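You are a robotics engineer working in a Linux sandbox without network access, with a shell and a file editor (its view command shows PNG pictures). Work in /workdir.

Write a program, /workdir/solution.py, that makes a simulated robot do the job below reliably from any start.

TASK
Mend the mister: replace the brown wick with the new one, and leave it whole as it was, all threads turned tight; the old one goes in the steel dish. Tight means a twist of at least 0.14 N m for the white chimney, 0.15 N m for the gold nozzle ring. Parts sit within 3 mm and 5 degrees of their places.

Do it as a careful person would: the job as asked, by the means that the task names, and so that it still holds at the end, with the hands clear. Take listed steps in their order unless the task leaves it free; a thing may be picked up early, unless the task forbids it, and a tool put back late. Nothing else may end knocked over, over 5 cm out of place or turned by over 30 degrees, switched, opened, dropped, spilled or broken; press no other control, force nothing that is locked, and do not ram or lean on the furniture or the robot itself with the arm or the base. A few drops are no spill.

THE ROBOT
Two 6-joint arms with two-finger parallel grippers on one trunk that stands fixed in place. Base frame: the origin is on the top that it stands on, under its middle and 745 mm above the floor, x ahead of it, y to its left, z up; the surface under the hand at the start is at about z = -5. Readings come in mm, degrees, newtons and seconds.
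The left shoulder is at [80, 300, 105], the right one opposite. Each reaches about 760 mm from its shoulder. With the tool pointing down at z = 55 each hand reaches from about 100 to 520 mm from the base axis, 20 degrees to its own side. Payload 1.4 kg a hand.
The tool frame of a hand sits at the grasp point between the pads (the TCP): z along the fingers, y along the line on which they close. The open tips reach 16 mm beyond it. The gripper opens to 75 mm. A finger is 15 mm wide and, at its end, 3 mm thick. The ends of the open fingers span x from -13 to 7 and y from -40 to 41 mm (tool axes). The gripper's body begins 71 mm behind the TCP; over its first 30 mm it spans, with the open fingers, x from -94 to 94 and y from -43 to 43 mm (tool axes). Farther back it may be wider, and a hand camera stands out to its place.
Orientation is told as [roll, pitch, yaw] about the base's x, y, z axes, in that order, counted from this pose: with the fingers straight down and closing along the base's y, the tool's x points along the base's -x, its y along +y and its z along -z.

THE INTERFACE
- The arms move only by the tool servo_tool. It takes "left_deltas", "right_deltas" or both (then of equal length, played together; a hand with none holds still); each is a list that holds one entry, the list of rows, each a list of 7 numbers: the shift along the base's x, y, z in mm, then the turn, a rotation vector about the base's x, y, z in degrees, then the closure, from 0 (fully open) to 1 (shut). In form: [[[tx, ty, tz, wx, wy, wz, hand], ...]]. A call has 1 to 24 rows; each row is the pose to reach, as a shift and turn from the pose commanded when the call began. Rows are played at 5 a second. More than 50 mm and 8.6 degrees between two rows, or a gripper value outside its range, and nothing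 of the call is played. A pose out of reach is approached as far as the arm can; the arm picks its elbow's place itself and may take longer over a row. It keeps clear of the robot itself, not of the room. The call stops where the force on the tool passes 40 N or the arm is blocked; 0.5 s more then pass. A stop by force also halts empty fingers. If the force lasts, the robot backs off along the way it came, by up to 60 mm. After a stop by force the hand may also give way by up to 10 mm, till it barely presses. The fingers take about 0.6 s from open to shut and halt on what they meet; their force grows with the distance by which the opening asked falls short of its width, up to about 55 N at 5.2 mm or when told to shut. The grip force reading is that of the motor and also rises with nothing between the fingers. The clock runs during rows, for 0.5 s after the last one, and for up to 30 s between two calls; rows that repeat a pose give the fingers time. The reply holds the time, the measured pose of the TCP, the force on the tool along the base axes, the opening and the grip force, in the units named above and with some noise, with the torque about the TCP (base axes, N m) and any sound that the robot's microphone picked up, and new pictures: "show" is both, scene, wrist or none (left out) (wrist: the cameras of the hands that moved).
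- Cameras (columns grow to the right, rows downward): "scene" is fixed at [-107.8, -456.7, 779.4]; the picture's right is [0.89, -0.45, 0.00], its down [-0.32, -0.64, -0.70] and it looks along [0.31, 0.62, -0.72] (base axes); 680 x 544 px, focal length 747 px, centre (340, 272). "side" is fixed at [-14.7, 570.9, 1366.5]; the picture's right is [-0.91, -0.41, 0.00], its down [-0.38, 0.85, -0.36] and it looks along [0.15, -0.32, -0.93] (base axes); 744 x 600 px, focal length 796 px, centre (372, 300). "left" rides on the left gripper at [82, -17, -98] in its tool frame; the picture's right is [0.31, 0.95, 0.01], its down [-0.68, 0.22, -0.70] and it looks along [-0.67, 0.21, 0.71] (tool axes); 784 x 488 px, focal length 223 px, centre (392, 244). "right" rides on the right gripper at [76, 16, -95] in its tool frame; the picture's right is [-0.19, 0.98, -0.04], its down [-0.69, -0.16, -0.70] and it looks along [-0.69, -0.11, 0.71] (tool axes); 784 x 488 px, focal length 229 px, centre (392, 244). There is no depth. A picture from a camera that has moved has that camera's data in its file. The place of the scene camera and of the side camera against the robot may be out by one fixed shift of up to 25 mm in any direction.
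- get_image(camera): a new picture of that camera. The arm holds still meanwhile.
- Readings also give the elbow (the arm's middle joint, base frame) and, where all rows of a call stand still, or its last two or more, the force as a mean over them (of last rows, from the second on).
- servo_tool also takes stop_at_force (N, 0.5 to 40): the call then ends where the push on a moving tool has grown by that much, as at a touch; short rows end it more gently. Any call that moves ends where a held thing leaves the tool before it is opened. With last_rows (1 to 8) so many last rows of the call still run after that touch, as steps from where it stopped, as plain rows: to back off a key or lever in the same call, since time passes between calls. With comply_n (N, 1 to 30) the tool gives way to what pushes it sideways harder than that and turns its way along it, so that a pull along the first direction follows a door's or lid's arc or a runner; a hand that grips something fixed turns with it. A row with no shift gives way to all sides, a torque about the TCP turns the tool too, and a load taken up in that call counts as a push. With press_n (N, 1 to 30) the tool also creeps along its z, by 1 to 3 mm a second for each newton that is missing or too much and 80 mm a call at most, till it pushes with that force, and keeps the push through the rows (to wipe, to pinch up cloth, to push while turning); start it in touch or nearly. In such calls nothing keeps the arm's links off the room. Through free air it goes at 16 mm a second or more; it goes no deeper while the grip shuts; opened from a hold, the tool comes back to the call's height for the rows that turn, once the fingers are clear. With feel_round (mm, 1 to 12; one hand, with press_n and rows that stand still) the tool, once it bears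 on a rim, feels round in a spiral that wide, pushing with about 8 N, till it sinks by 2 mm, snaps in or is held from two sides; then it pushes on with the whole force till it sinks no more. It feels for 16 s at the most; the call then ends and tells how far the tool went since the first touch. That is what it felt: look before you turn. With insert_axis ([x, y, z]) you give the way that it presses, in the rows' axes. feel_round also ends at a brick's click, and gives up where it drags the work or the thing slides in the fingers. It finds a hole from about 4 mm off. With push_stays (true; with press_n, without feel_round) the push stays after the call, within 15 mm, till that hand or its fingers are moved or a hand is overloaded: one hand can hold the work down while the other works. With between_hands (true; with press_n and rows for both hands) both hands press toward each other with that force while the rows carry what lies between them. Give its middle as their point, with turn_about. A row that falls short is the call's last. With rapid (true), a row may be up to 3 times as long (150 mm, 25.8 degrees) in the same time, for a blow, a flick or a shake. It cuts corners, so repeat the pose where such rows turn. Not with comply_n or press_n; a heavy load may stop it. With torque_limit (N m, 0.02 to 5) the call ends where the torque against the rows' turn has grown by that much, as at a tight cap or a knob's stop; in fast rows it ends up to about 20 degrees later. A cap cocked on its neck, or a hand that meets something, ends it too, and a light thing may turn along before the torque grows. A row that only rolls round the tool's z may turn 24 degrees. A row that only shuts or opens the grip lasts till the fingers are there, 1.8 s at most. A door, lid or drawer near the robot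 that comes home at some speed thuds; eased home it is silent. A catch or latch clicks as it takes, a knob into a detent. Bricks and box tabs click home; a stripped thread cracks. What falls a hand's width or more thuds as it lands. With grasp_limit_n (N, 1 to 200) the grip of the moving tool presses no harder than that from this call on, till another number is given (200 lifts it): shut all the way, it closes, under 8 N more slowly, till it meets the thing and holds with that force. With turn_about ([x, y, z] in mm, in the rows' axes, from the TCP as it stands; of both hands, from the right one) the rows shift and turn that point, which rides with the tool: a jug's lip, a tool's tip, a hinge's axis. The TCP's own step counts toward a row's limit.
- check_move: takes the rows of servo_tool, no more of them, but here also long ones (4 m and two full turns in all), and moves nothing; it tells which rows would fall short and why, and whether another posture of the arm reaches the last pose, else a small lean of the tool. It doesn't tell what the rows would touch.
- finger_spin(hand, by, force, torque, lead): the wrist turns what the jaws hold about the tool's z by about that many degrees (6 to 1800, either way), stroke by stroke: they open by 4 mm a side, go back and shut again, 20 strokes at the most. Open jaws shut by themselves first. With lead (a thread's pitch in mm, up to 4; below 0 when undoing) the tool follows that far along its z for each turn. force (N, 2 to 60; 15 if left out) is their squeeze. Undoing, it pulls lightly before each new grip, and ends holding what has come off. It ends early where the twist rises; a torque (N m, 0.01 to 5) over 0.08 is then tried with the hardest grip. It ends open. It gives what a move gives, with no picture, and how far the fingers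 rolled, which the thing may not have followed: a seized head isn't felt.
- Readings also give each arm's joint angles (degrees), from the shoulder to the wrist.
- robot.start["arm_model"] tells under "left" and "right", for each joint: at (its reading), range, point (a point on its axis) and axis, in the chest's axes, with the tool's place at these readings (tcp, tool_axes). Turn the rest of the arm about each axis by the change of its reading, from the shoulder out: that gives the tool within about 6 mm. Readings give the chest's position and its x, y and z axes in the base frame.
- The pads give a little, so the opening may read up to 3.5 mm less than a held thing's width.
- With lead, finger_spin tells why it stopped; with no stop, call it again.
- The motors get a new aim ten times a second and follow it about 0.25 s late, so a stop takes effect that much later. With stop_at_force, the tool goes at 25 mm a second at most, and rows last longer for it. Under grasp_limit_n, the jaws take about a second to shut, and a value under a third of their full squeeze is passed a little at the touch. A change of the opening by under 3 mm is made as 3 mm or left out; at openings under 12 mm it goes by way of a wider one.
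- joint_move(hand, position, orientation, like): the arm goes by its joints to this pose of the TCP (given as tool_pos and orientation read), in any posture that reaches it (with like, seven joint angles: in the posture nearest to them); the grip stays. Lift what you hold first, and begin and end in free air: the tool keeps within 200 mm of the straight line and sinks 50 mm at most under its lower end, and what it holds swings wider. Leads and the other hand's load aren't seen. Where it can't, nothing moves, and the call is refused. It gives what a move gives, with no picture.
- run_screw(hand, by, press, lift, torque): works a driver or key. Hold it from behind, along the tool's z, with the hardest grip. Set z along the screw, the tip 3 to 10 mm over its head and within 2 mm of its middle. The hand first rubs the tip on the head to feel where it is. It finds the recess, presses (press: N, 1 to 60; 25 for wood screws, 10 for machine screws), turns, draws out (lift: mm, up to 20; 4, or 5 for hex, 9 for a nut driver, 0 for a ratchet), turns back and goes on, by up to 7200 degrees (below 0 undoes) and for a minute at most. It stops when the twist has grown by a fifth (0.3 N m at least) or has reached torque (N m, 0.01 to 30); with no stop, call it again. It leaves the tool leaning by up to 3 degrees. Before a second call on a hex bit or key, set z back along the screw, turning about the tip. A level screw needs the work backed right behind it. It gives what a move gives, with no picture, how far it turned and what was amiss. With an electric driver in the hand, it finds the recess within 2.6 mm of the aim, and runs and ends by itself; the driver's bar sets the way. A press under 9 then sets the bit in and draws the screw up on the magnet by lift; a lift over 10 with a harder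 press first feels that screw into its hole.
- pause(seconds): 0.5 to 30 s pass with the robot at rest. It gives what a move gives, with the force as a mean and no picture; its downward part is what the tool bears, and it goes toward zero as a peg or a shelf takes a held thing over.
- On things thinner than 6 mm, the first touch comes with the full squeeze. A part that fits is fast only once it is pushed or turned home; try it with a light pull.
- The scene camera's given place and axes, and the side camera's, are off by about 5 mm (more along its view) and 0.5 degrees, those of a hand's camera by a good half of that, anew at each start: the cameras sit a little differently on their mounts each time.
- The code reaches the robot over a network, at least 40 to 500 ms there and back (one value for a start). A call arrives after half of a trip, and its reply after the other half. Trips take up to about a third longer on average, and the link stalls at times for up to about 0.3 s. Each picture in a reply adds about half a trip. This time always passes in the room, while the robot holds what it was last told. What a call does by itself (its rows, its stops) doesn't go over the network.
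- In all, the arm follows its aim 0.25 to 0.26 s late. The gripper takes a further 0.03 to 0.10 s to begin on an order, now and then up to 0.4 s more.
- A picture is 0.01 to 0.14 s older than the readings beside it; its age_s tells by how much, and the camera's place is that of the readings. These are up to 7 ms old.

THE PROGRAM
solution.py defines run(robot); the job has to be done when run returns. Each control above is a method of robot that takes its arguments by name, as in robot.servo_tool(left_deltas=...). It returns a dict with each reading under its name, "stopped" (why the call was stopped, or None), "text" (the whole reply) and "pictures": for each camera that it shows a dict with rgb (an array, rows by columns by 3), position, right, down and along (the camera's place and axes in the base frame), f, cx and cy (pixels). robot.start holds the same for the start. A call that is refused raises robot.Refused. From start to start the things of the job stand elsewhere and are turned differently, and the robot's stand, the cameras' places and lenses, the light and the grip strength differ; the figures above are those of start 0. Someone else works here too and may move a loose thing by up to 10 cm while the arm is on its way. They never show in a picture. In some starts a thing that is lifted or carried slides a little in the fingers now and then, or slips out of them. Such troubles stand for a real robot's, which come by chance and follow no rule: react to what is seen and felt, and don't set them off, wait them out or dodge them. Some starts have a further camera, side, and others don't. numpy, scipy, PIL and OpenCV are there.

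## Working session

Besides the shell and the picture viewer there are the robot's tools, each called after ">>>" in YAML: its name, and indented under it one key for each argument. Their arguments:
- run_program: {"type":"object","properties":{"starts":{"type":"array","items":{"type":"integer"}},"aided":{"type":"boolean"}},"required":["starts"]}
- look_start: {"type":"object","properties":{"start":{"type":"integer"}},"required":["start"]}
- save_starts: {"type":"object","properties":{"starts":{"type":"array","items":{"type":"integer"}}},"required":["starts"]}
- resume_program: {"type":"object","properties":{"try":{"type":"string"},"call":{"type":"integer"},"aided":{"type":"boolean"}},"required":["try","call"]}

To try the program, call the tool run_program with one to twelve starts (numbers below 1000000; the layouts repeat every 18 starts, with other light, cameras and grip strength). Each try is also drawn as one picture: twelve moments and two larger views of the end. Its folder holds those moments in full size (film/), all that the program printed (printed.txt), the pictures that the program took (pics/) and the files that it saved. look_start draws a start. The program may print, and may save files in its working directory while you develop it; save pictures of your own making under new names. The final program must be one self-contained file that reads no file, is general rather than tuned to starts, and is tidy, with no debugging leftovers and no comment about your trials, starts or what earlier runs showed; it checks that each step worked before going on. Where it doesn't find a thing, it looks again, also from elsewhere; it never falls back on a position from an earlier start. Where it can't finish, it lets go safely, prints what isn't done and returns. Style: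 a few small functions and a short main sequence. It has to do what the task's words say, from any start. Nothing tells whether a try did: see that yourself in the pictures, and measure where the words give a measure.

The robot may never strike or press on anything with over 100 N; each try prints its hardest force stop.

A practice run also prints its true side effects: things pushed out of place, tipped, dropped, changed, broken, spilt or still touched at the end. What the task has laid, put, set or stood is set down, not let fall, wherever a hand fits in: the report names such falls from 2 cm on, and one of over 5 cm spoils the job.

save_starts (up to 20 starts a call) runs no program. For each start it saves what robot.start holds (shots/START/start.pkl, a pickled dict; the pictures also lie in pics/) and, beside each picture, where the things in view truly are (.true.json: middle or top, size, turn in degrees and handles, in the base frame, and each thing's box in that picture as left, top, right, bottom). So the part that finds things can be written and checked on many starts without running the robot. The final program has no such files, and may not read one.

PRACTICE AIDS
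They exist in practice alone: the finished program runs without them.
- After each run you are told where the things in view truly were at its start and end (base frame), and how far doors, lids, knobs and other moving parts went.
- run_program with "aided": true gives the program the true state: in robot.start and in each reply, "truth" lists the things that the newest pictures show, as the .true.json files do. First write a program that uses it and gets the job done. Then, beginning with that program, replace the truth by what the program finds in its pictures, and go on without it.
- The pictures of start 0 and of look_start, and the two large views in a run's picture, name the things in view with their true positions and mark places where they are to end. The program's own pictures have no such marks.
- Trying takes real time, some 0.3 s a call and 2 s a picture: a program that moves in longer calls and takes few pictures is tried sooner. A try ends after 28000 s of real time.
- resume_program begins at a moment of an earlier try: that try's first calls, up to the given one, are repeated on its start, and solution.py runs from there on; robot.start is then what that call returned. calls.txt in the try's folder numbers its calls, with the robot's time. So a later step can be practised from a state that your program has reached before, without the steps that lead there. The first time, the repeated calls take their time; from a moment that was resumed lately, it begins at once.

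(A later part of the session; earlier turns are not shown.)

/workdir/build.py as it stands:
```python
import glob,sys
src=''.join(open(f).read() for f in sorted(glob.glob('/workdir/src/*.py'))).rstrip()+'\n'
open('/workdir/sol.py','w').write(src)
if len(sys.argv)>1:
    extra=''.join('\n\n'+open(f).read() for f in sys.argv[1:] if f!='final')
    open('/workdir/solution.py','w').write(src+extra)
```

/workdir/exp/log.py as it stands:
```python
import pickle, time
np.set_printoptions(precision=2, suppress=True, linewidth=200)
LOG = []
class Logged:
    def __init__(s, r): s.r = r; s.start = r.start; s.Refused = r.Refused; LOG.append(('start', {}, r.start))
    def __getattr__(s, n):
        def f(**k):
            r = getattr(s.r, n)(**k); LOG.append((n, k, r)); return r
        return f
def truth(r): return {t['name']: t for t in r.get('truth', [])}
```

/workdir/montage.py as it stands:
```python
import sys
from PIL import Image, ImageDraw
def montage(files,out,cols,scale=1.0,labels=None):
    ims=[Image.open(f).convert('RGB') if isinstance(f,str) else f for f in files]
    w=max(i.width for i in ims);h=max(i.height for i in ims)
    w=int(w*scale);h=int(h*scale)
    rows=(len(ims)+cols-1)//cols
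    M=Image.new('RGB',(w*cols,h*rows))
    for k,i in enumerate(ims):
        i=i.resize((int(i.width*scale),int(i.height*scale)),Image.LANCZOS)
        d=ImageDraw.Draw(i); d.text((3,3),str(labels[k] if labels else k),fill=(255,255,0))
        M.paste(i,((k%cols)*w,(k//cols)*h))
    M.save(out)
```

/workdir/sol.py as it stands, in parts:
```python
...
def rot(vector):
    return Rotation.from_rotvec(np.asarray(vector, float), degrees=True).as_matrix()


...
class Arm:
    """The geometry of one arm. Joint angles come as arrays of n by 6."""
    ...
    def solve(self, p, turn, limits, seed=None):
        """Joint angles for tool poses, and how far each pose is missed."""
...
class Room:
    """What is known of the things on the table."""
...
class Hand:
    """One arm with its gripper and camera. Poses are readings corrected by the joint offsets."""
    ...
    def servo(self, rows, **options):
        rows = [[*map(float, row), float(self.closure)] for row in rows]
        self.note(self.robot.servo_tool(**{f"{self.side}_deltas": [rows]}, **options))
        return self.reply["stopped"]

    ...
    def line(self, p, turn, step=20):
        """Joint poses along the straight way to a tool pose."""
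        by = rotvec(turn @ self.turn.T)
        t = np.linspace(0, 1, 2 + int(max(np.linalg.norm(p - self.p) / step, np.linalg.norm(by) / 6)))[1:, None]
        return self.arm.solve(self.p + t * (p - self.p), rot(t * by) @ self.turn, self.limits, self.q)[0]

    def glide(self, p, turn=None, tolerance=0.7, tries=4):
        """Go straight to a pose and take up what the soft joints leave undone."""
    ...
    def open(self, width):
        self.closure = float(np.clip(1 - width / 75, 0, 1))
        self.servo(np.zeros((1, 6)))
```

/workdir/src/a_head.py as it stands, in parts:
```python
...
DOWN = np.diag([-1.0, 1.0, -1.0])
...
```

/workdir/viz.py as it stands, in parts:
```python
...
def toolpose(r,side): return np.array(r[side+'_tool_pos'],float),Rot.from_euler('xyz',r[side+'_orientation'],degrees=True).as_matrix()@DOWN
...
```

>>> run_program:
  starts: [1,8,14]
  aided: true

```text
start 1: the program crashed; ended at 40 s after 19 calls; force stops 1, the hardest at 44 N; side effects: none; picture: runs/011_start1/film.png
truly, at the start (base frame, mm): mister tank middle [295.0, 314.0, 31.0], turned -177.0 degrees; new wick middle [-22.0, 198.0, 44.0], turned 163.0 degrees; wooden cover middle [295.0, 314.0, 89.0], turned -178.0 degrees; white chimney middle [295.0, 314.0, 97.0], turned -177.0 degrees; gold nozzle ring middle [295.0, 314.0, 138.0], turned -177.0 degrees; mist dish top [574.0, 295.0, 0.0], turned -151.0 degrees; mister leaflet middle [351.0, -59.0, 129.0], turned -151.0 degrees; steel dish middle [574.0, 295.0, 7.0], turned -151.0 degrees
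truly, at the end (base frame, mm): mister tank middle [295.0, 314.0, 31.0], turned -177.0 degrees; new wick middle [-22.0, 198.0, 44.0], turned 163.0 degrees; wooden cover middle [295.0, 314.0, 89.0], turned -178.0 degrees; white chimney middle [295.0, 314.0, 97.0], turned -177.0 degrees; gold nozzle ring middle [295.0, 314.0, 138.0], turned -177.0 degrees; mist dish top [574.0, 295.0, 0.0], turned -151.0 degrees; mister leaflet middle [351.0, -59.0, 129.0], turned -151.0 degrees; steel dish middle [574.0, 295.0, 7.0], turned -151.0 degrees
left [ 0.74 -6.35 71.02 80.62 90.19  0.11] [347.3 296.6 303.8] [ 1.33 -0.11  3.68]
right [13.57 -6.51 71.08 80.23 89.59 -0.44] [ 340.  -231.7  305. ] [-0.81 -2.14 -1.24]
Traceback (most recent call last):
  File "solution.py", line 624, in run
    try: main(Logged(robot))
         ~~~~^^^^^^^^^^^^^^^
  File "solution.py", line 604, in main
    h.play(h.between(h.q,np.r_[h.q[:5],j]));h.view()
    ~~~~~~^^^^^^^^^^^^^^^^^^^^^^^^^^^^^^^^^
  File "solution.py", line 501, in play
    stopped = self.servo(np.vstack([rows, rows[-1]]), **options)
  File "solution.py", line 489, in servo
    self.note(self.robot.servo_tool(**{f"{self.side}_deltas": [rows]}, **options))
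              ~~~~~~~~~~~~~~~~~~~~~^^^^^^^^^^^^^^^^^^^^^^^^^^^^^^^^^^^^^^^^^^^^^^
  File "solution.py", line 588, in f
    r = getattr(s.r, n)(**k); LOG.append((n, k, r)); return r
Refused: row 1 steps farther than a row can; nothing moved

start 8: the program ran to its end; ended at 136 s after 82 calls; force stops 0; side effects: none; picture: runs/011_start8/film.png
truly, at the start (base frame, mm): mister tank middle [112.0, 81.0, 28.0], turned -130.0 degrees; new wick middle [-39.0, -88.0, 39.0], turned 15.0 degrees; wooden cover middle [112.0, 81.0, 81.0], turned -130.0 degrees; white chimney middle [112.0, 81.0, 88.0], turned -130.0 degrees; gold nozzle ring middle [112.0, 81.0, 126.0], turned -130.0 degrees; mist dish top [211.0, 494.0, 0.0], turned -133.0 degrees; steel dish middle [211.0, 494.0, 7.0], turned -133.0 degrees; mister leaflet middle [314.0, 3.0, 129.0], turned -117.0 degrees; wick stand middle [-43.0, -111.0, 12.0], turned -106.0 degrees
truly, at the end (base frame, mm): mister tank middle [112.0, 81.0, 28.0], turned -130.0 degrees; new wick middle [-39.0, -88.0, 39.0], turned 15.0 degrees; wooden cover middle [112.0, 81.0, 81.0], turned -130.0 degrees; white chimney middle [112.0, 81.0, 88.0], turned -130.0 degrees; gold nozzle ring middle [112.0, 81.0, 126.0], turned -130.0 degrees; mist dish top [211.0, 494.0, 0.0], turned -133.0 degrees; mister leaflet middle [314.0, 3.0, 129.0], turned -117.0 degrees; wick stand middle [-43.0, -111.0, 12.0], turned -106.0 degrees
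left [ 0.61 -6.89 72.24 80.16 89.89 -0.16] [345.7 296.7 300.9] [-0.29 -1.39  0.04]
right [ 0.7  -5.65 70.14 79.81 89.71 -0.41] [ 353.8 -296.   306.6] [ 6.07  3.02 -6.02]
129
0 [-0.72 -0.77  0.31 -0.67 -1.38 -1.29] [-0.3  0.1  0.9] 0.0
1 [ 0.02 -0.32 -0.26 -0.12  0.81 -0.24] [-0.7 -1.   0.8] 0.0
2 [-0.66  0.38 -0.76 -0.19 -0.66 -1.08] [ 1.3  0.9 -1.6] 0.0
3 [ 0.34 -0.08 -0.49  0.16  0.84  0.59] [-1.1  1.8 -1.1] 0.0
4 [ 0.45 -0.31 -0.41  0.4   0.1   0.  ] [ 1.  -0.9  1.8] 0.0
    [0, 0, 3] [2.7, 2.8]    [0, 0, -3] [2.2, 1.8]    [2, 0, 0] [1.4, 1.5]    [-2, 0, 0] [2.2, 2.0]    [0, 2, 0] [2.4, 1.2]    [0, -2, 0] [2.3, 2.0]    [0, 0, 20] [1.5, 1.1]    [0, 0, -20] [2.0, 0.6]
5 [ 0.13 -0.08  0.47 -0.21 -0.19 -0.89] [ 0.9 -1.   2. ] 0.0
6 [ 0.16  0.93 -0.74  0.11  0.81  0.24] [-1.3  1.1 -0.9] 0.0
7 [-0.54  0.59 -0.87  0.21  0.06  0.04] [-1.   1.3 -1.6] 0.0
8 [ 0.41  0.11  0.34 -0.38 -0.48 -0.15] [-0.1  0.   0.3] 0.0
9 [ 0.11  1.02 -1.75  0.83  0.8   0.15] [-0.2  1.2 -2. ] 0.0
    [0, 0, 3] [1.9, 2.2]    [0, 0, -3] [2.3, 2.2]    [2, 0, 0] [1.3, 1.3]    [-2, 0, 0] [2.7, 1.2]    [0, 2, 0] [3.2, 1.3]    [0, -2, 0] [2.7, 1.6]    [0, 0, 20] [18.2, 17.1]    [0, 0, -20] [2.8, 1.0]
10 [ 0.39 -0.2   0.12  0.5  -0.61  0.2 ] [ 0.7 -2.   2.6] 0.0
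11 [0.42 0.06 0.22 0.74 0.38 0.83] [-0.7 -1.1  1.8] 0.0
12 [ 0.52  0.56 -0.66 -0.04  1.18  1.46] [-0.1  0.5 -1.3] 0.0
13 [-0.27  0.7  -1.09  0.07 -0.25  0.6 ] [-0.6  1.4 -2.1] 0.0

start 14: the program ran to its end; ended at 123 s after 82 calls; force stops 0; side effects: none; picture: runs/011_start14/film.png
truly, at the start (base frame, mm): mister tank middle [220.0, -111.0, 24.0], turned -90.0 degrees; new wick middle [144.0, -484.0, 36.0], turned 102.0 degrees; wooden cover middle [220.0, -111.0, 77.0], turned -90.0 degrees; white chimney middle [220.0, -111.0, 85.0], turned -90.0 degrees; gold nozzle ring middle [220.0, -111.0, 123.0], turned -90.0 degrees; mist dish top [157.0, 130.0, -3.0], turned -78.0 degrees; mister leaflet middle [464.0, -226.0, 126.0], turned -85.0 degrees; wick stand middle [125.0, -478.0, 9.0], turned -74.0 degrees; steel dish middle [157.0, 130.0, 3.0], turned -78.0 degrees
truly, at the end (base frame, mm): mister tank middle [220.0, -111.0, 24.0], turned -90.0 degrees; new wick middle [144.0, -484.0, 36.0], turned 102.0 degrees; wooden cover middle [220.0, -111.0, 77.0], turned -90.0 degrees; white chimney middle [220.0, -111.0, 85.0], turned -90.0 degrees; gold nozzle ring middle [220.0, -111.0, 123.0], turned -90.0 degrees; mist dish top [157.0, 130.0, -3.0], turned -78.0 degrees; steel dish middle [157.0, 130.0, 3.0], turned -78.0 degrees; mister leaflet middle [464.0, -226.0, 126.0], turned -85.0 degrees; wick stand middle [125.0, -478.0, 9.0], turned -74.0 degrees
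left [ 0.48 -5.73 70.38 80.36 89.91 -0.43] [351.  297.6 304.9] [ 3.41  0.42 -3.19]
right [ 0.79 -5.56 70.02 80.44 89.98 -0.18] [ 351.7 -296.   305.8] [ 0.57 -2.16 -0.27]
122
0 [-0.79 -0.23 -0.61  0.69 -1.04 -1.26] [0.5 1.  1.2] 0.0
1 [-0.62 -0.15  0.58 -0.06 -0.49 -1.46] [-2.7 -0.5 -1.5] 0.0
2 [ 0.16 -0.45  0.4   0.08 -1.03  0.02] [1.2 1.  1.6] 0.0
3 [-0.02  0.27 -0.27  0.11  0.82  0.15] [-0.4 -0.9  1.4] 0.0
4 [ 0.22  0.43 -0.57  0.48 -0.63  0.2 ] [1.  0.4 1.2] 0.0
    [0, 0, 3] [3.4, 1.8]    [0, 0, -3] [2.0, 1.9]    [2, 0, 0] [2.0, 2.4]    [-2, 0, 0] [1.2, 1.7]    [0, 2, 0] [3.6, 0.4]    [0, -2, 0] [1.4, 0.3]    [0, 0, 20] [1.1, 1.4]    [0, 0, -20] [3.7, 1.1]
5 [ 0.24  0.07  0.07 -1.05 -0.09 -0.14] [1.6 0.3 1.6] 0.0
6 [ 0.35  0.01  0.1  -0.3  -0.12  0.17] [-1.  -1.1 -0.4] 0.0
7 [ 0.12 -0.35  0.35 -0.21 -0.31 -0.2 ] [-0.3 -0.2 -1.9] 0.0
8 [-0.36 -0.03 -0.23  0.01  1.06  0.07] [-2.1 -1.6 -1.7] 0.0
9 [ 0.14  0.19 -0.49  0.27 -0.27  0.  ] [-2.  -2.1 -0.4] 0.0
    [0, 0, 3] [1.9, 1.3]    [0, 0, -3] [1.0, 1.2]    [2, 0, 0] [2.5, 0.4]    [-2, 0, 0] [1.5, 1.7]    [0, 2, 0] [3.0, 2.1]    [0, -2, 0] [1.9, 2.0]    [0, 0, 20] [17.7, 15.7]    [0, 0, -20] [2.0, 1.4]
10 [ 0.51 -0.3   0.33  0.12 -0.38  0.44] [0.3 1.  1.4] 0.0
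11 [ 0.16  0.71 -1.03  0.05  0.47  0.17] [-1.  -1.5 -2.7] 0.0
12 [ 0.43  0.39 -0.69  0.58  0.18  0.29] [0.1 1.6 0.6] 0.0
13 [-0.07 -0.05  0.24  0.15  0.61  0.52] [0.  1.3 2.3] 0.0
```

```bash
cd /workdir; cat runs/011_start1/calls.txt | cut -c1-200; python3 - <<'E'
import pickle,numpy as np
np.set_printoptions(precision=2,suppress=True,linewidth=200)
L=pickle.load(open('runs/011_start1/log.pkl','rb'))
for n,k,r in L[9:]:
    if 'right_tool_pos' in r: print(n,r['right_tool_pos'],r['right_joint angles'],r['stopped'])
print(L[-2][2]['text'][:600])
print(L[0][2]['arm_model']['right'])
for s in range(18):
  st=pickle.load(open(f'shots/{s}/start.pkl','rb'));print(s,np.round(st['left_tool_pos']),np.round(st['right_tool_pos']),end=' | ')
E
ls runs/011_start1 runs/011_start1/film
```

```text
1 1.6 s servo_tool
2 3.9 s servo_tool
3 5.6 s servo_tool
4 10.0 s servo_tool
5 10.2 s get_image
6 14.8 s servo_tool
7 15.0 s get_image
8 19.5 s servo_tool
9 19.7 s get_image
10 24.2 s servo_tool
11 25.7 s servo_tool
12 28.1 s servo_tool
13 29.8 s servo_tool
14 33.9 s servo_tool
15 34.1 s get_image
16 35.9 s servo_tool
17 36.2 s get_image
18 39.6 s servo_tool
servo_tool [389.6, -218.9, 123.1] [12.1, 24.3, 0.0, 75.4, 79.8, 89.4, 11.5] None
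servo_tool [413.7, -213.5, 167.6] [12.1, 26.5, 0.0, 61.2, 86.0, 89.4, 11.5] None
servo_tool [413.3, -212.7, 308.5] [13.9, 10.6, 0.0, 52.3, 81.4, 90.0, 0.0] None
servo_tool [340.0, -231.7, 305.0] [13.6, -6.5, 0.0, 71.0, 80.3, 89.6, -0.5] None
servo_tool [339.2, -251.1, 307.2] [14.7, -6.9, 0.0, 70.6, 89.1, 83.7, -74.1] stopped in row 17 (right hand): the force on the tool passed its limit at 44 N (the readings are from after the stop); the commanded pose is now the measured one
servo_tool [321.6, -246.8, 296.7] [14.8, -7.0, 0.0, 71.6, 88.3, 84.4, -45.9] None
servo_tool [299.0, -201.8, 294.3] [14.6, -7.0, 0.0, 72.1, 88.2, 84.4, 25.3] None
taken
{'at': [12.1, 24.28, 0.0, 75.4, 79.83, 89.44, 11.48], 'range': [[-148.0, 173.0], [-88.0, 118.0], [0.0, 0.0], [2.0, 175.0], [-88.0, 88.0], [2.0, 178.0], [-118.0, 118.0]], 'point': [[60.0, -300.0, -40.9], [79.6, -295.8, 0.0], [79.6, -295.8, 0.0], [185.7, -273.0, 240.7], [431.7, -220.3, 258.6], [470.9, -211.9, 185.0], [432.5, -219.8, 149.3]], 'axis': [[0.0, 0.0, 1.0], [-0.2097, 0.9778, 0.0], [0.0, 0.0, 0.0], [-0.2097, 0.9778, 0.0], [-0.2097, 0.9778, 0.0], [-0.9777, -0.2097, -0.0085], [0.0063, 0.0113, -0.9999]], 'slides': [False, False, False, False, False, False, False], 'tcp': [389.4, -218.8, 18.1], 'tool_axes': [[-0.9999, -0.0108, -0.0064], [-0.0109, 0.9999, 0.0112], [0.0063, 0.0113, -0.9999]]}
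0 [400. 296. 130.] [ 399. -298.  131.] | 1 [400. 296. 123.] [ 390. -219.  123.] | 2 [399. 296. 130.] [ 399. -297.  131.] | 3 [308. 296. 130.] [ 399. -296.  130.] | 4 [400. 296. 115.] [ 399. -296.  131.] | 5 [399. 298. 130.] [ 399. -296.  131.] | 6 [399. 297. 130.] [ 400. -297.  131.] | 7 [399. 297. 126.] [ 387. -220.  132.] | 8 [400. 296. 128.] [ 309. -296.  130.] | 9 [399. 296. 132.] [ 399. -297.  131.] | 10 [303. 526. 133.] [ 398. -296.  132.] | 11 [400. 296. 114.] [ 399. -297.  130.] | 12 [309. 297. 144.] [ 399. -297.  131.] | 13 [309. 296. 130.] [ 399. -296.  130.] | 14 [399. 296. 129.] [ 309. -297.  130.] | 15 [399. 296. 130.] [ 400. -297.  131.] | 16 [308. 296. 130.] [ 399. -296.  131.] | 17 [399. 296. 130.] [ 399. -298.  131.] | runs/011_start1:
calls.txt
film
film.png
log.pkl
pics
printed.txt
solution.py

runs/011_start1/film:
00_0s.png
01_6s.png
02_6s.png
03_15s.png
04_15s.png
05_24s.png
06_24s.png
07_30s.png
08_30s.png
09_36s.png
10_36s.png
11_40s.png
```

View /workdir/runs/011_start1/film.png

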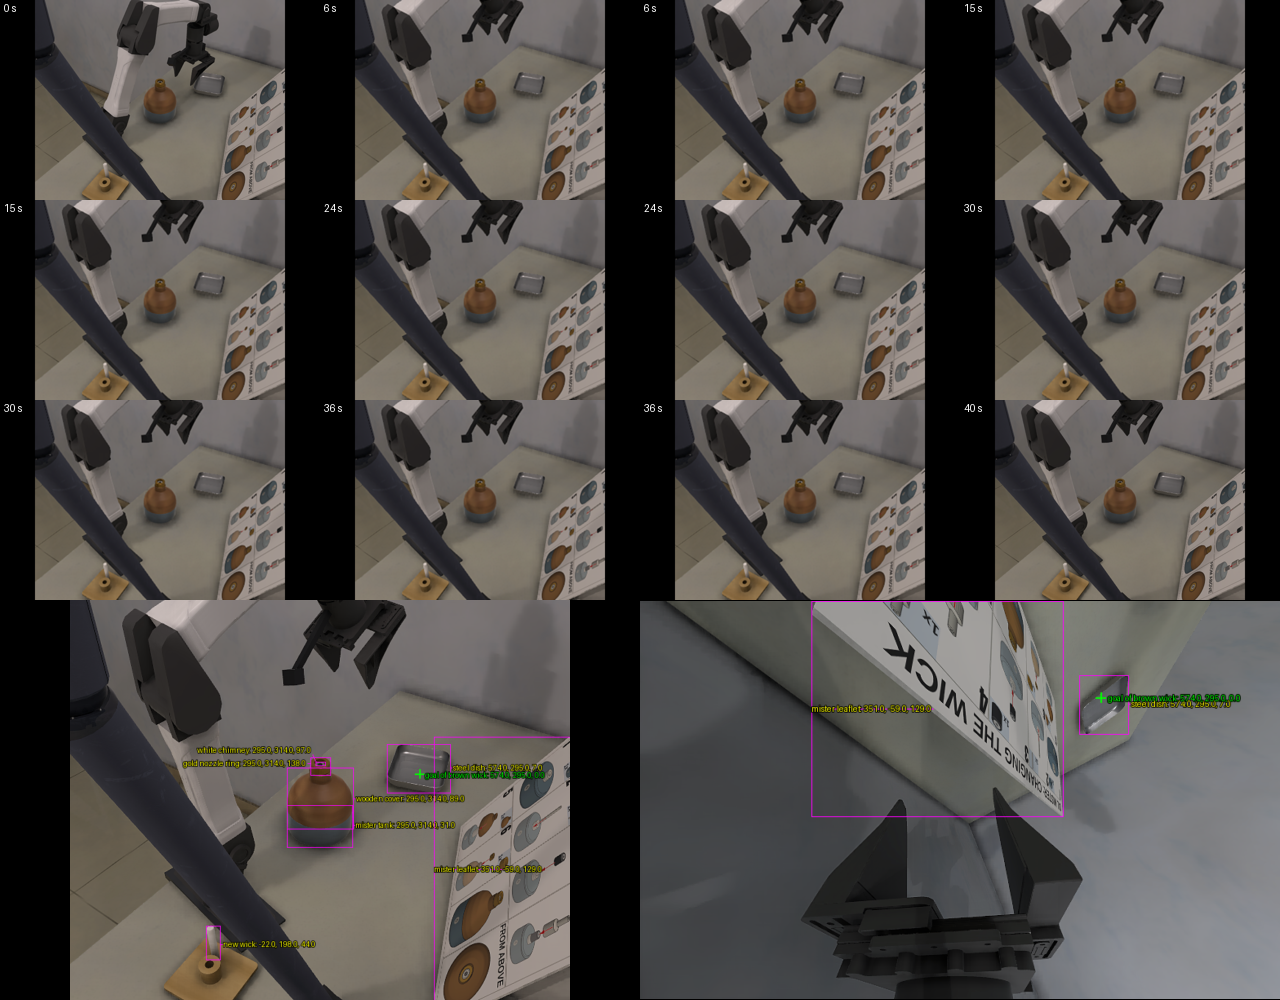

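```bash
cd /workdir
cat > dev_lag.py <<'E'
from viz import *
from sol import *
import sys
run,side=sys.argv[1:3];a0,a1=map(int,sys.argv[3:5])
L=pickle.load(open(run+'/log.pkl','rb'));st=L[0][2];A=Arm(st,side)
p,R=toolpose(st,side);lim=A.range+[-9,9];prev=None
for i,(n,k,r) in enumerate(L):
    if n!='servo_tool' or side+'_deltas' not in k: continue
    d=k[side+'_deltas'][0][-1];p=p+d[:3];R=rot(d[3:6])@R
    seed=np.array(r[side+'_joint angles'])[A.used];qc=A.solve(p,R,lim,seed)[0][0];qm=A.solve(*toolpose(r,side),lim,seed)[0][0]
    if prev and a0<=i<=a1: print(i,'cmd',qc-prev[0],'got',qm-prev[1],'lag',qc-qm)
    prev=qc,qm
E
python3 dev_lag.py runs/011_start8 left 22 56
```

```text
23 cmd [ 93.92  -7.67  31.56  -6.19  22.51 -51.69] got [ 94.65  -7.7   31.59  -6.29  21.94 -51.23] lag [-0.25 -0.   -0.34 -0.24  0.47 -0.83]
25 cmd [-19.16 -17.43  14.24  -4.78 -26.89   2.45] got [-18.98 -17.43  13.91  -4.46 -25.51   1.61] lag [-0.43 -0.   -0.01 -0.56 -0.91  0.  ]
27 cmd [ 28.51  19.68 -19.27  13.6    2.22  15.33] got [ 27.56  19.84 -19.14  12.39   0.73  14.31] lag [ 0.51 -0.16 -0.14  0.64  0.58  1.02]
29 cmd [-35.11   4.09  -2.92   0.68 -16.4   13.  ] got [-34.58   3.76  -2.69   0.85 -15.07  13.34] lag [-0.03  0.17 -0.37  0.47 -0.75  0.68]
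31 cmd [  8.32 -13.72   9.86 -10.78  -4.43  -0.66] got [  8.47 -13.53   9.1   -9.28  -4.35  -0.18] lag [-0.17 -0.02  0.39 -1.03 -0.82  0.2 ]
33 cmd [ 0.01  0.51 -1.66  1.73  0.    0.02] got [ 0.11  0.22 -1.05  0.21 -0.17  0.21] lag [-0.27  0.28 -0.22  0.5  -0.65  0.01]
34 cmd [-0.11  0.01  0.79  0.44  0.6  -0.22] got [-0.16  0.12  0.44  0.79  0.08  0.12] lag [-0.22  0.17  0.12  0.14 -0.13 -0.34]
35 cmd [-0.01 -0.72  1.12 -1.36 -0.   -0.01] got [ 0.03 -0.69  1.06 -0.44 -0.06 -0.05] lag [-0.26  0.14  0.18 -0.78 -0.07 -0.29]
36 cmd [-0.05  0.6  -0.79 -0.2   0.06  0.44] got [ 0.03  0.46 -0.49 -0.24  0.07  0.18] lag [-0.34  0.28 -0.12 -0.74 -0.09 -0.03]
37 cmd [-0.6   0.14 -0.41  1.23 -0.82 -0.89] got [-1.06 -0.06 -0.09  0.01 -0.51 -0.41] lag [ 0.12  0.49 -0.44  0.48 -0.4  -0.5 ]
38 cmd [ 0.45  0.21 -0.03  0.18  0.6  -0.19] got [ 0.18  0.19 -0.29  0.42 -0.   -0.44] lag [ 0.4   0.51 -0.17  0.25  0.2  -0.25]
39 cmd [ 0.59 -0.75  0.64 -1.04  0.23  1.43] got [ 0.83 -0.16  0.31 -0.07 -0.01  0.63] lag [ 0.16 -0.08  0.16 -0.73  0.44  0.55]
40 cmd [-0.29  0.08 -0.8  -0.11  0.26 -0.32] got [-0.01 -0.04 -0.49 -0.15  0.28  0.15] lag [-0.12  0.04 -0.15 -0.69  0.41  0.08]
41 cmd [-0.13 -0.52  0.72  1.28 -0.47 -0.72] got [-0.19 -0.94  1.   -0.13  0.03 -0.24] lag [-0.06  0.47 -0.43  0.72 -0.09 -0.4 ]
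42 cmd [ 0.29  0.6  -0.8   0.35 -0.15  0.96] got [ 0.31  0.75 -0.81  0.56  0.02  0.18] lag [-0.08  0.32 -0.42  0.51 -0.27  0.38]
43 cmd [ 0.38  0.57 -0.25 -1.09  0.46  0.33] got [ 0.56  0.74 -0.49 -0.04 -0.06  0.64] lag [-0.26  0.16 -0.17 -0.55  0.25  0.07]
44 cmd [-0.42 -0.6   0.8  -0.19  0.2  -1.09] got [-0.47 -0.34  0.59 -0.09  0.13 -0.44] lag [-0.22 -0.1   0.04 -0.65  0.31 -0.58]
45 cmd [ 0.    2.27 -6.4   5.34 -0.    0.  ] got [ 0.1   1.51 -5.45  3.84  0.13 -0.24] lag [-0.32  0.67 -0.91  0.86  0.19 -0.34]
46 cmd [-0.1   0.19 -0.49  0.41 -0.58  1.1 ] got [ 0.04  0.4  -0.87  0.58  0.05  0.91] lag [-0.45  0.45 -0.52  0.68 -0.44 -0.15]
47 cmd [-0.   -2.09  6.37 -5.17 -0.   -0.01] got [-0.39 -1.69  5.7  -3.65 -0.08 -0.06] lag [-0.07  0.05  0.14 -0.84 -0.36 -0.09]
48 cmd [ 0.38 -0.02  0.25 -0.6   0.59  0.53] got [ 0.34 -0.05  0.16 -0.59  0.07  0.13] lag [-0.03  0.09  0.24 -0.85  0.16  0.31]
49 cmd [  2.76 -27.86   8.51   1.11  10.35  -2.31] got [  3.39 -27.83   8.72  -0.05  10.55  -1.93] lag [-0.66  0.05  0.02  0.31 -0.03 -0.07]
51 cmd [-22.29  36.34  -7.28   5.11   1.92   8.51] got [-22.64  36.59  -7.37   5.13   2.28   8.04] lag [-0.31 -0.19  0.11  0.29 -0.4   0.41]
53 cmd [ 13.66   2.44 -11.02  -5.59 -10.07   4.6 ] got [ 12.88   2.45 -11.25  -4.35  -9.97   4.4 ] lag [ 0.46 -0.2   0.33 -0.96 -0.5   0.6 ]
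55 cmd [14.27  4.3   3.33  3.42 22.56 27.97] got [14.69  3.77  3.83  1.82 21.38 27.91] lag [ 0.05  0.33 -0.16  0.65  0.69  0.66]
```

```bash
cd /workdir; cat > exp/e10.py <<'E'
def main(robot):
    room=Room();h=Hand(robot,'left',room)
    h.glide(np.array([330,300,150.]),DOWN,tries=1);h.glide(np.array([330,300,110.]),DOWN,tries=1)
    for i in range(8): h.servo(np.zeros((1,6)))
    for ax in (1,2,0):
        for sg in (1,-1):
            for i in range(14): h.servo(np.array([np.eye(6)[ax]*sg*.6]))
    for n in (1,4,10):
        for sg in (1,1,1,-1,-1,-1):
            h.servo(np.linspace(0,1,n+1)[1:,None]*np.eye(6)[1]*sg*3)
def run(robot):
    try: main(Logged(robot))
    finally: pickle.dump(LOG,open('log.pkl','wb'))
E
python3 build.py exp/log.py exp/e10.py
```

```text
(no output)
```

>>> run_program:
  starts: [0,6]
  aided: true

```text
start 0: the program ran to its end; ended at 135 s after 112 calls; force stops 0; side effects: none; picture: runs/012_start0/film.png
truly, at the start (base frame, mm): mister tank middle [179.0, 45.0, 25.0], turned -55.0 degrees; new wick middle [131.0, -126.0, 36.0], turned 101.0 degrees; wooden cover middle [179.0, 45.0, 76.0], turned -55.0 degrees; white chimney middle [179.0, 45.0, 83.0], turned -55.0 degrees; gold nozzle ring middle [179.0, 45.0, 119.0], turned -55.0 degrees; mist dish top [289.0, 498.0, -1.0], turned -84.0 degrees; mister leaflet middle [515.0, 155.0, 128.0], turned -93.0 degrees; steel dish middle [289.0, 498.0, 6.0], turned -84.0 degrees; wick stand middle [112.0, -118.0, 11.0], turned -109.0 degrees
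truly, at the end (base frame, mm): mister tank middle [179.0, 45.0, 25.0], turned -55.0 degrees; new wick middle [131.0, -126.0, 36.0], turned 101.0 degrees; wooden cover middle [179.0, 45.0, 76.0], turned -55.0 degrees; white chimney middle [179.0, 45.0, 83.0], turned -55.0 degrees; gold nozzle ring middle [179.0, 45.0, 119.0], turned -55.0 degrees; mist dish top [289.0, 498.0, -1.0], turned -84.0 degrees; steel dish middle [289.0, 498.0, 6.0], turned -84.0 degrees; mister leaflet middle [515.0, 155.0, 128.0], turned -93.0 degrees; wick stand middle [112.0, -118.0, 11.0], turned -109.0 degrees

start 6: the program ran to its end; ended at 137 s after 112 calls; force stops 0; side effects: none; picture: runs/012_start6/film.png
truly, at the start (base frame, mm): mister tank middle [152.0, 42.0, 27.0], turned -130.0 degrees; new wick middle [36.0, -112.0, 39.0], turned -177.0 degrees; wooden cover middle [152.0, 42.0, 81.0], turned -130.0 degrees; white chimney middle [152.0, 42.0, 88.0], turned -130.0 degrees; gold nozzle ring middle [152.0, 42.0, 127.0], turned -130.0 degrees; mist dish top [249.0, 414.0, -2.0], turned -106.0 degrees; steel dish middle [249.0, 414.0, 5.0], turned -106.0 degrees; mister leaflet middle [472.0, 64.0, 127.0], turned -113.0 degrees; wick stand middle [50.0, -127.0, 11.0], turned -86.0 degrees
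truly, at the end (base frame, mm): mister tank middle [152.0, 42.0, 27.0], turned -130.0 degrees; new wick middle [36.0, -112.0, 39.0], turned -177.0 degrees; wooden cover middle [152.0, 42.0, 81.0], turned -130.0 degrees; white chimney middle [152.0, 42.0, 88.0], turned -130.0 degrees; gold nozzle ring middle [152.0, 42.0, 127.0], turned -130.0 degrees; mist dish top [249.0, 414.0, -2.0], turned -106.0 degrees; steel dish middle [249.0, 414.0, 5.0], turned -106.0 degrees; mister leaflet middle [472.0, 64.0, 127.0], turned -113.0 degrees; wick stand middle [50.0, -127.0, 11.0], turned -86.0 degrees
```

```bash
cd /workdir; cat > dev_lag2.py <<'E'
from viz import *
from sol import *
import sys
from PIL import Image,ImageDraw
W=Image.new('RGB',(1500,900),'white');D=ImageDraw.Draw(W)
for col,run in enumerate(sys.argv[1:]):
    side='left'
    L=pickle.load(open(run+'/log.pkl','rb'));st=L[0][2];A=Arm(st,side)
    p,R=toolpose(st,side);lim=A.range+[-9,9];C=[];M=[]
    for i,(n,k,r) in enumerate(L):
        if n!='servo_tool': continue
        d=k[side+'_deltas'][0][-1];p=p+d[:3];R=rot(d[3:6])@R
        seed=np.array(r[side+'_joint angles'])[A.used];C.append(np.r_[A.solve(p,R,lim,seed)[0][0],p]);M.append(np.r_[A.solve(*toolpose(r,side),lim,seed)[0][0],toolpose(r,side)[0]])
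    C=np.array(C)[1:];M=np.array(M)[1:]
    for j in range(9):
        y0=50+100*j;k=22 if j<6 else 5;m=np.median(C[:,j])
        D.text((col*750+2,y0-48),'j1 j2 j3 j4 j5 j6 x y z'.split()[j],fill='black')
        for X,c in ((C,'blue'),(M,'red')):
            pts=[(col*750+20+6.3*i,y0-k*(x-m)) for i,x in enumerate(X[:,j])];D.line(pts,fill=c)
W.save('m1.png')
E
python3 dev_lag2.py $(ls -d runs/012*)
```

```text
(no output)
```

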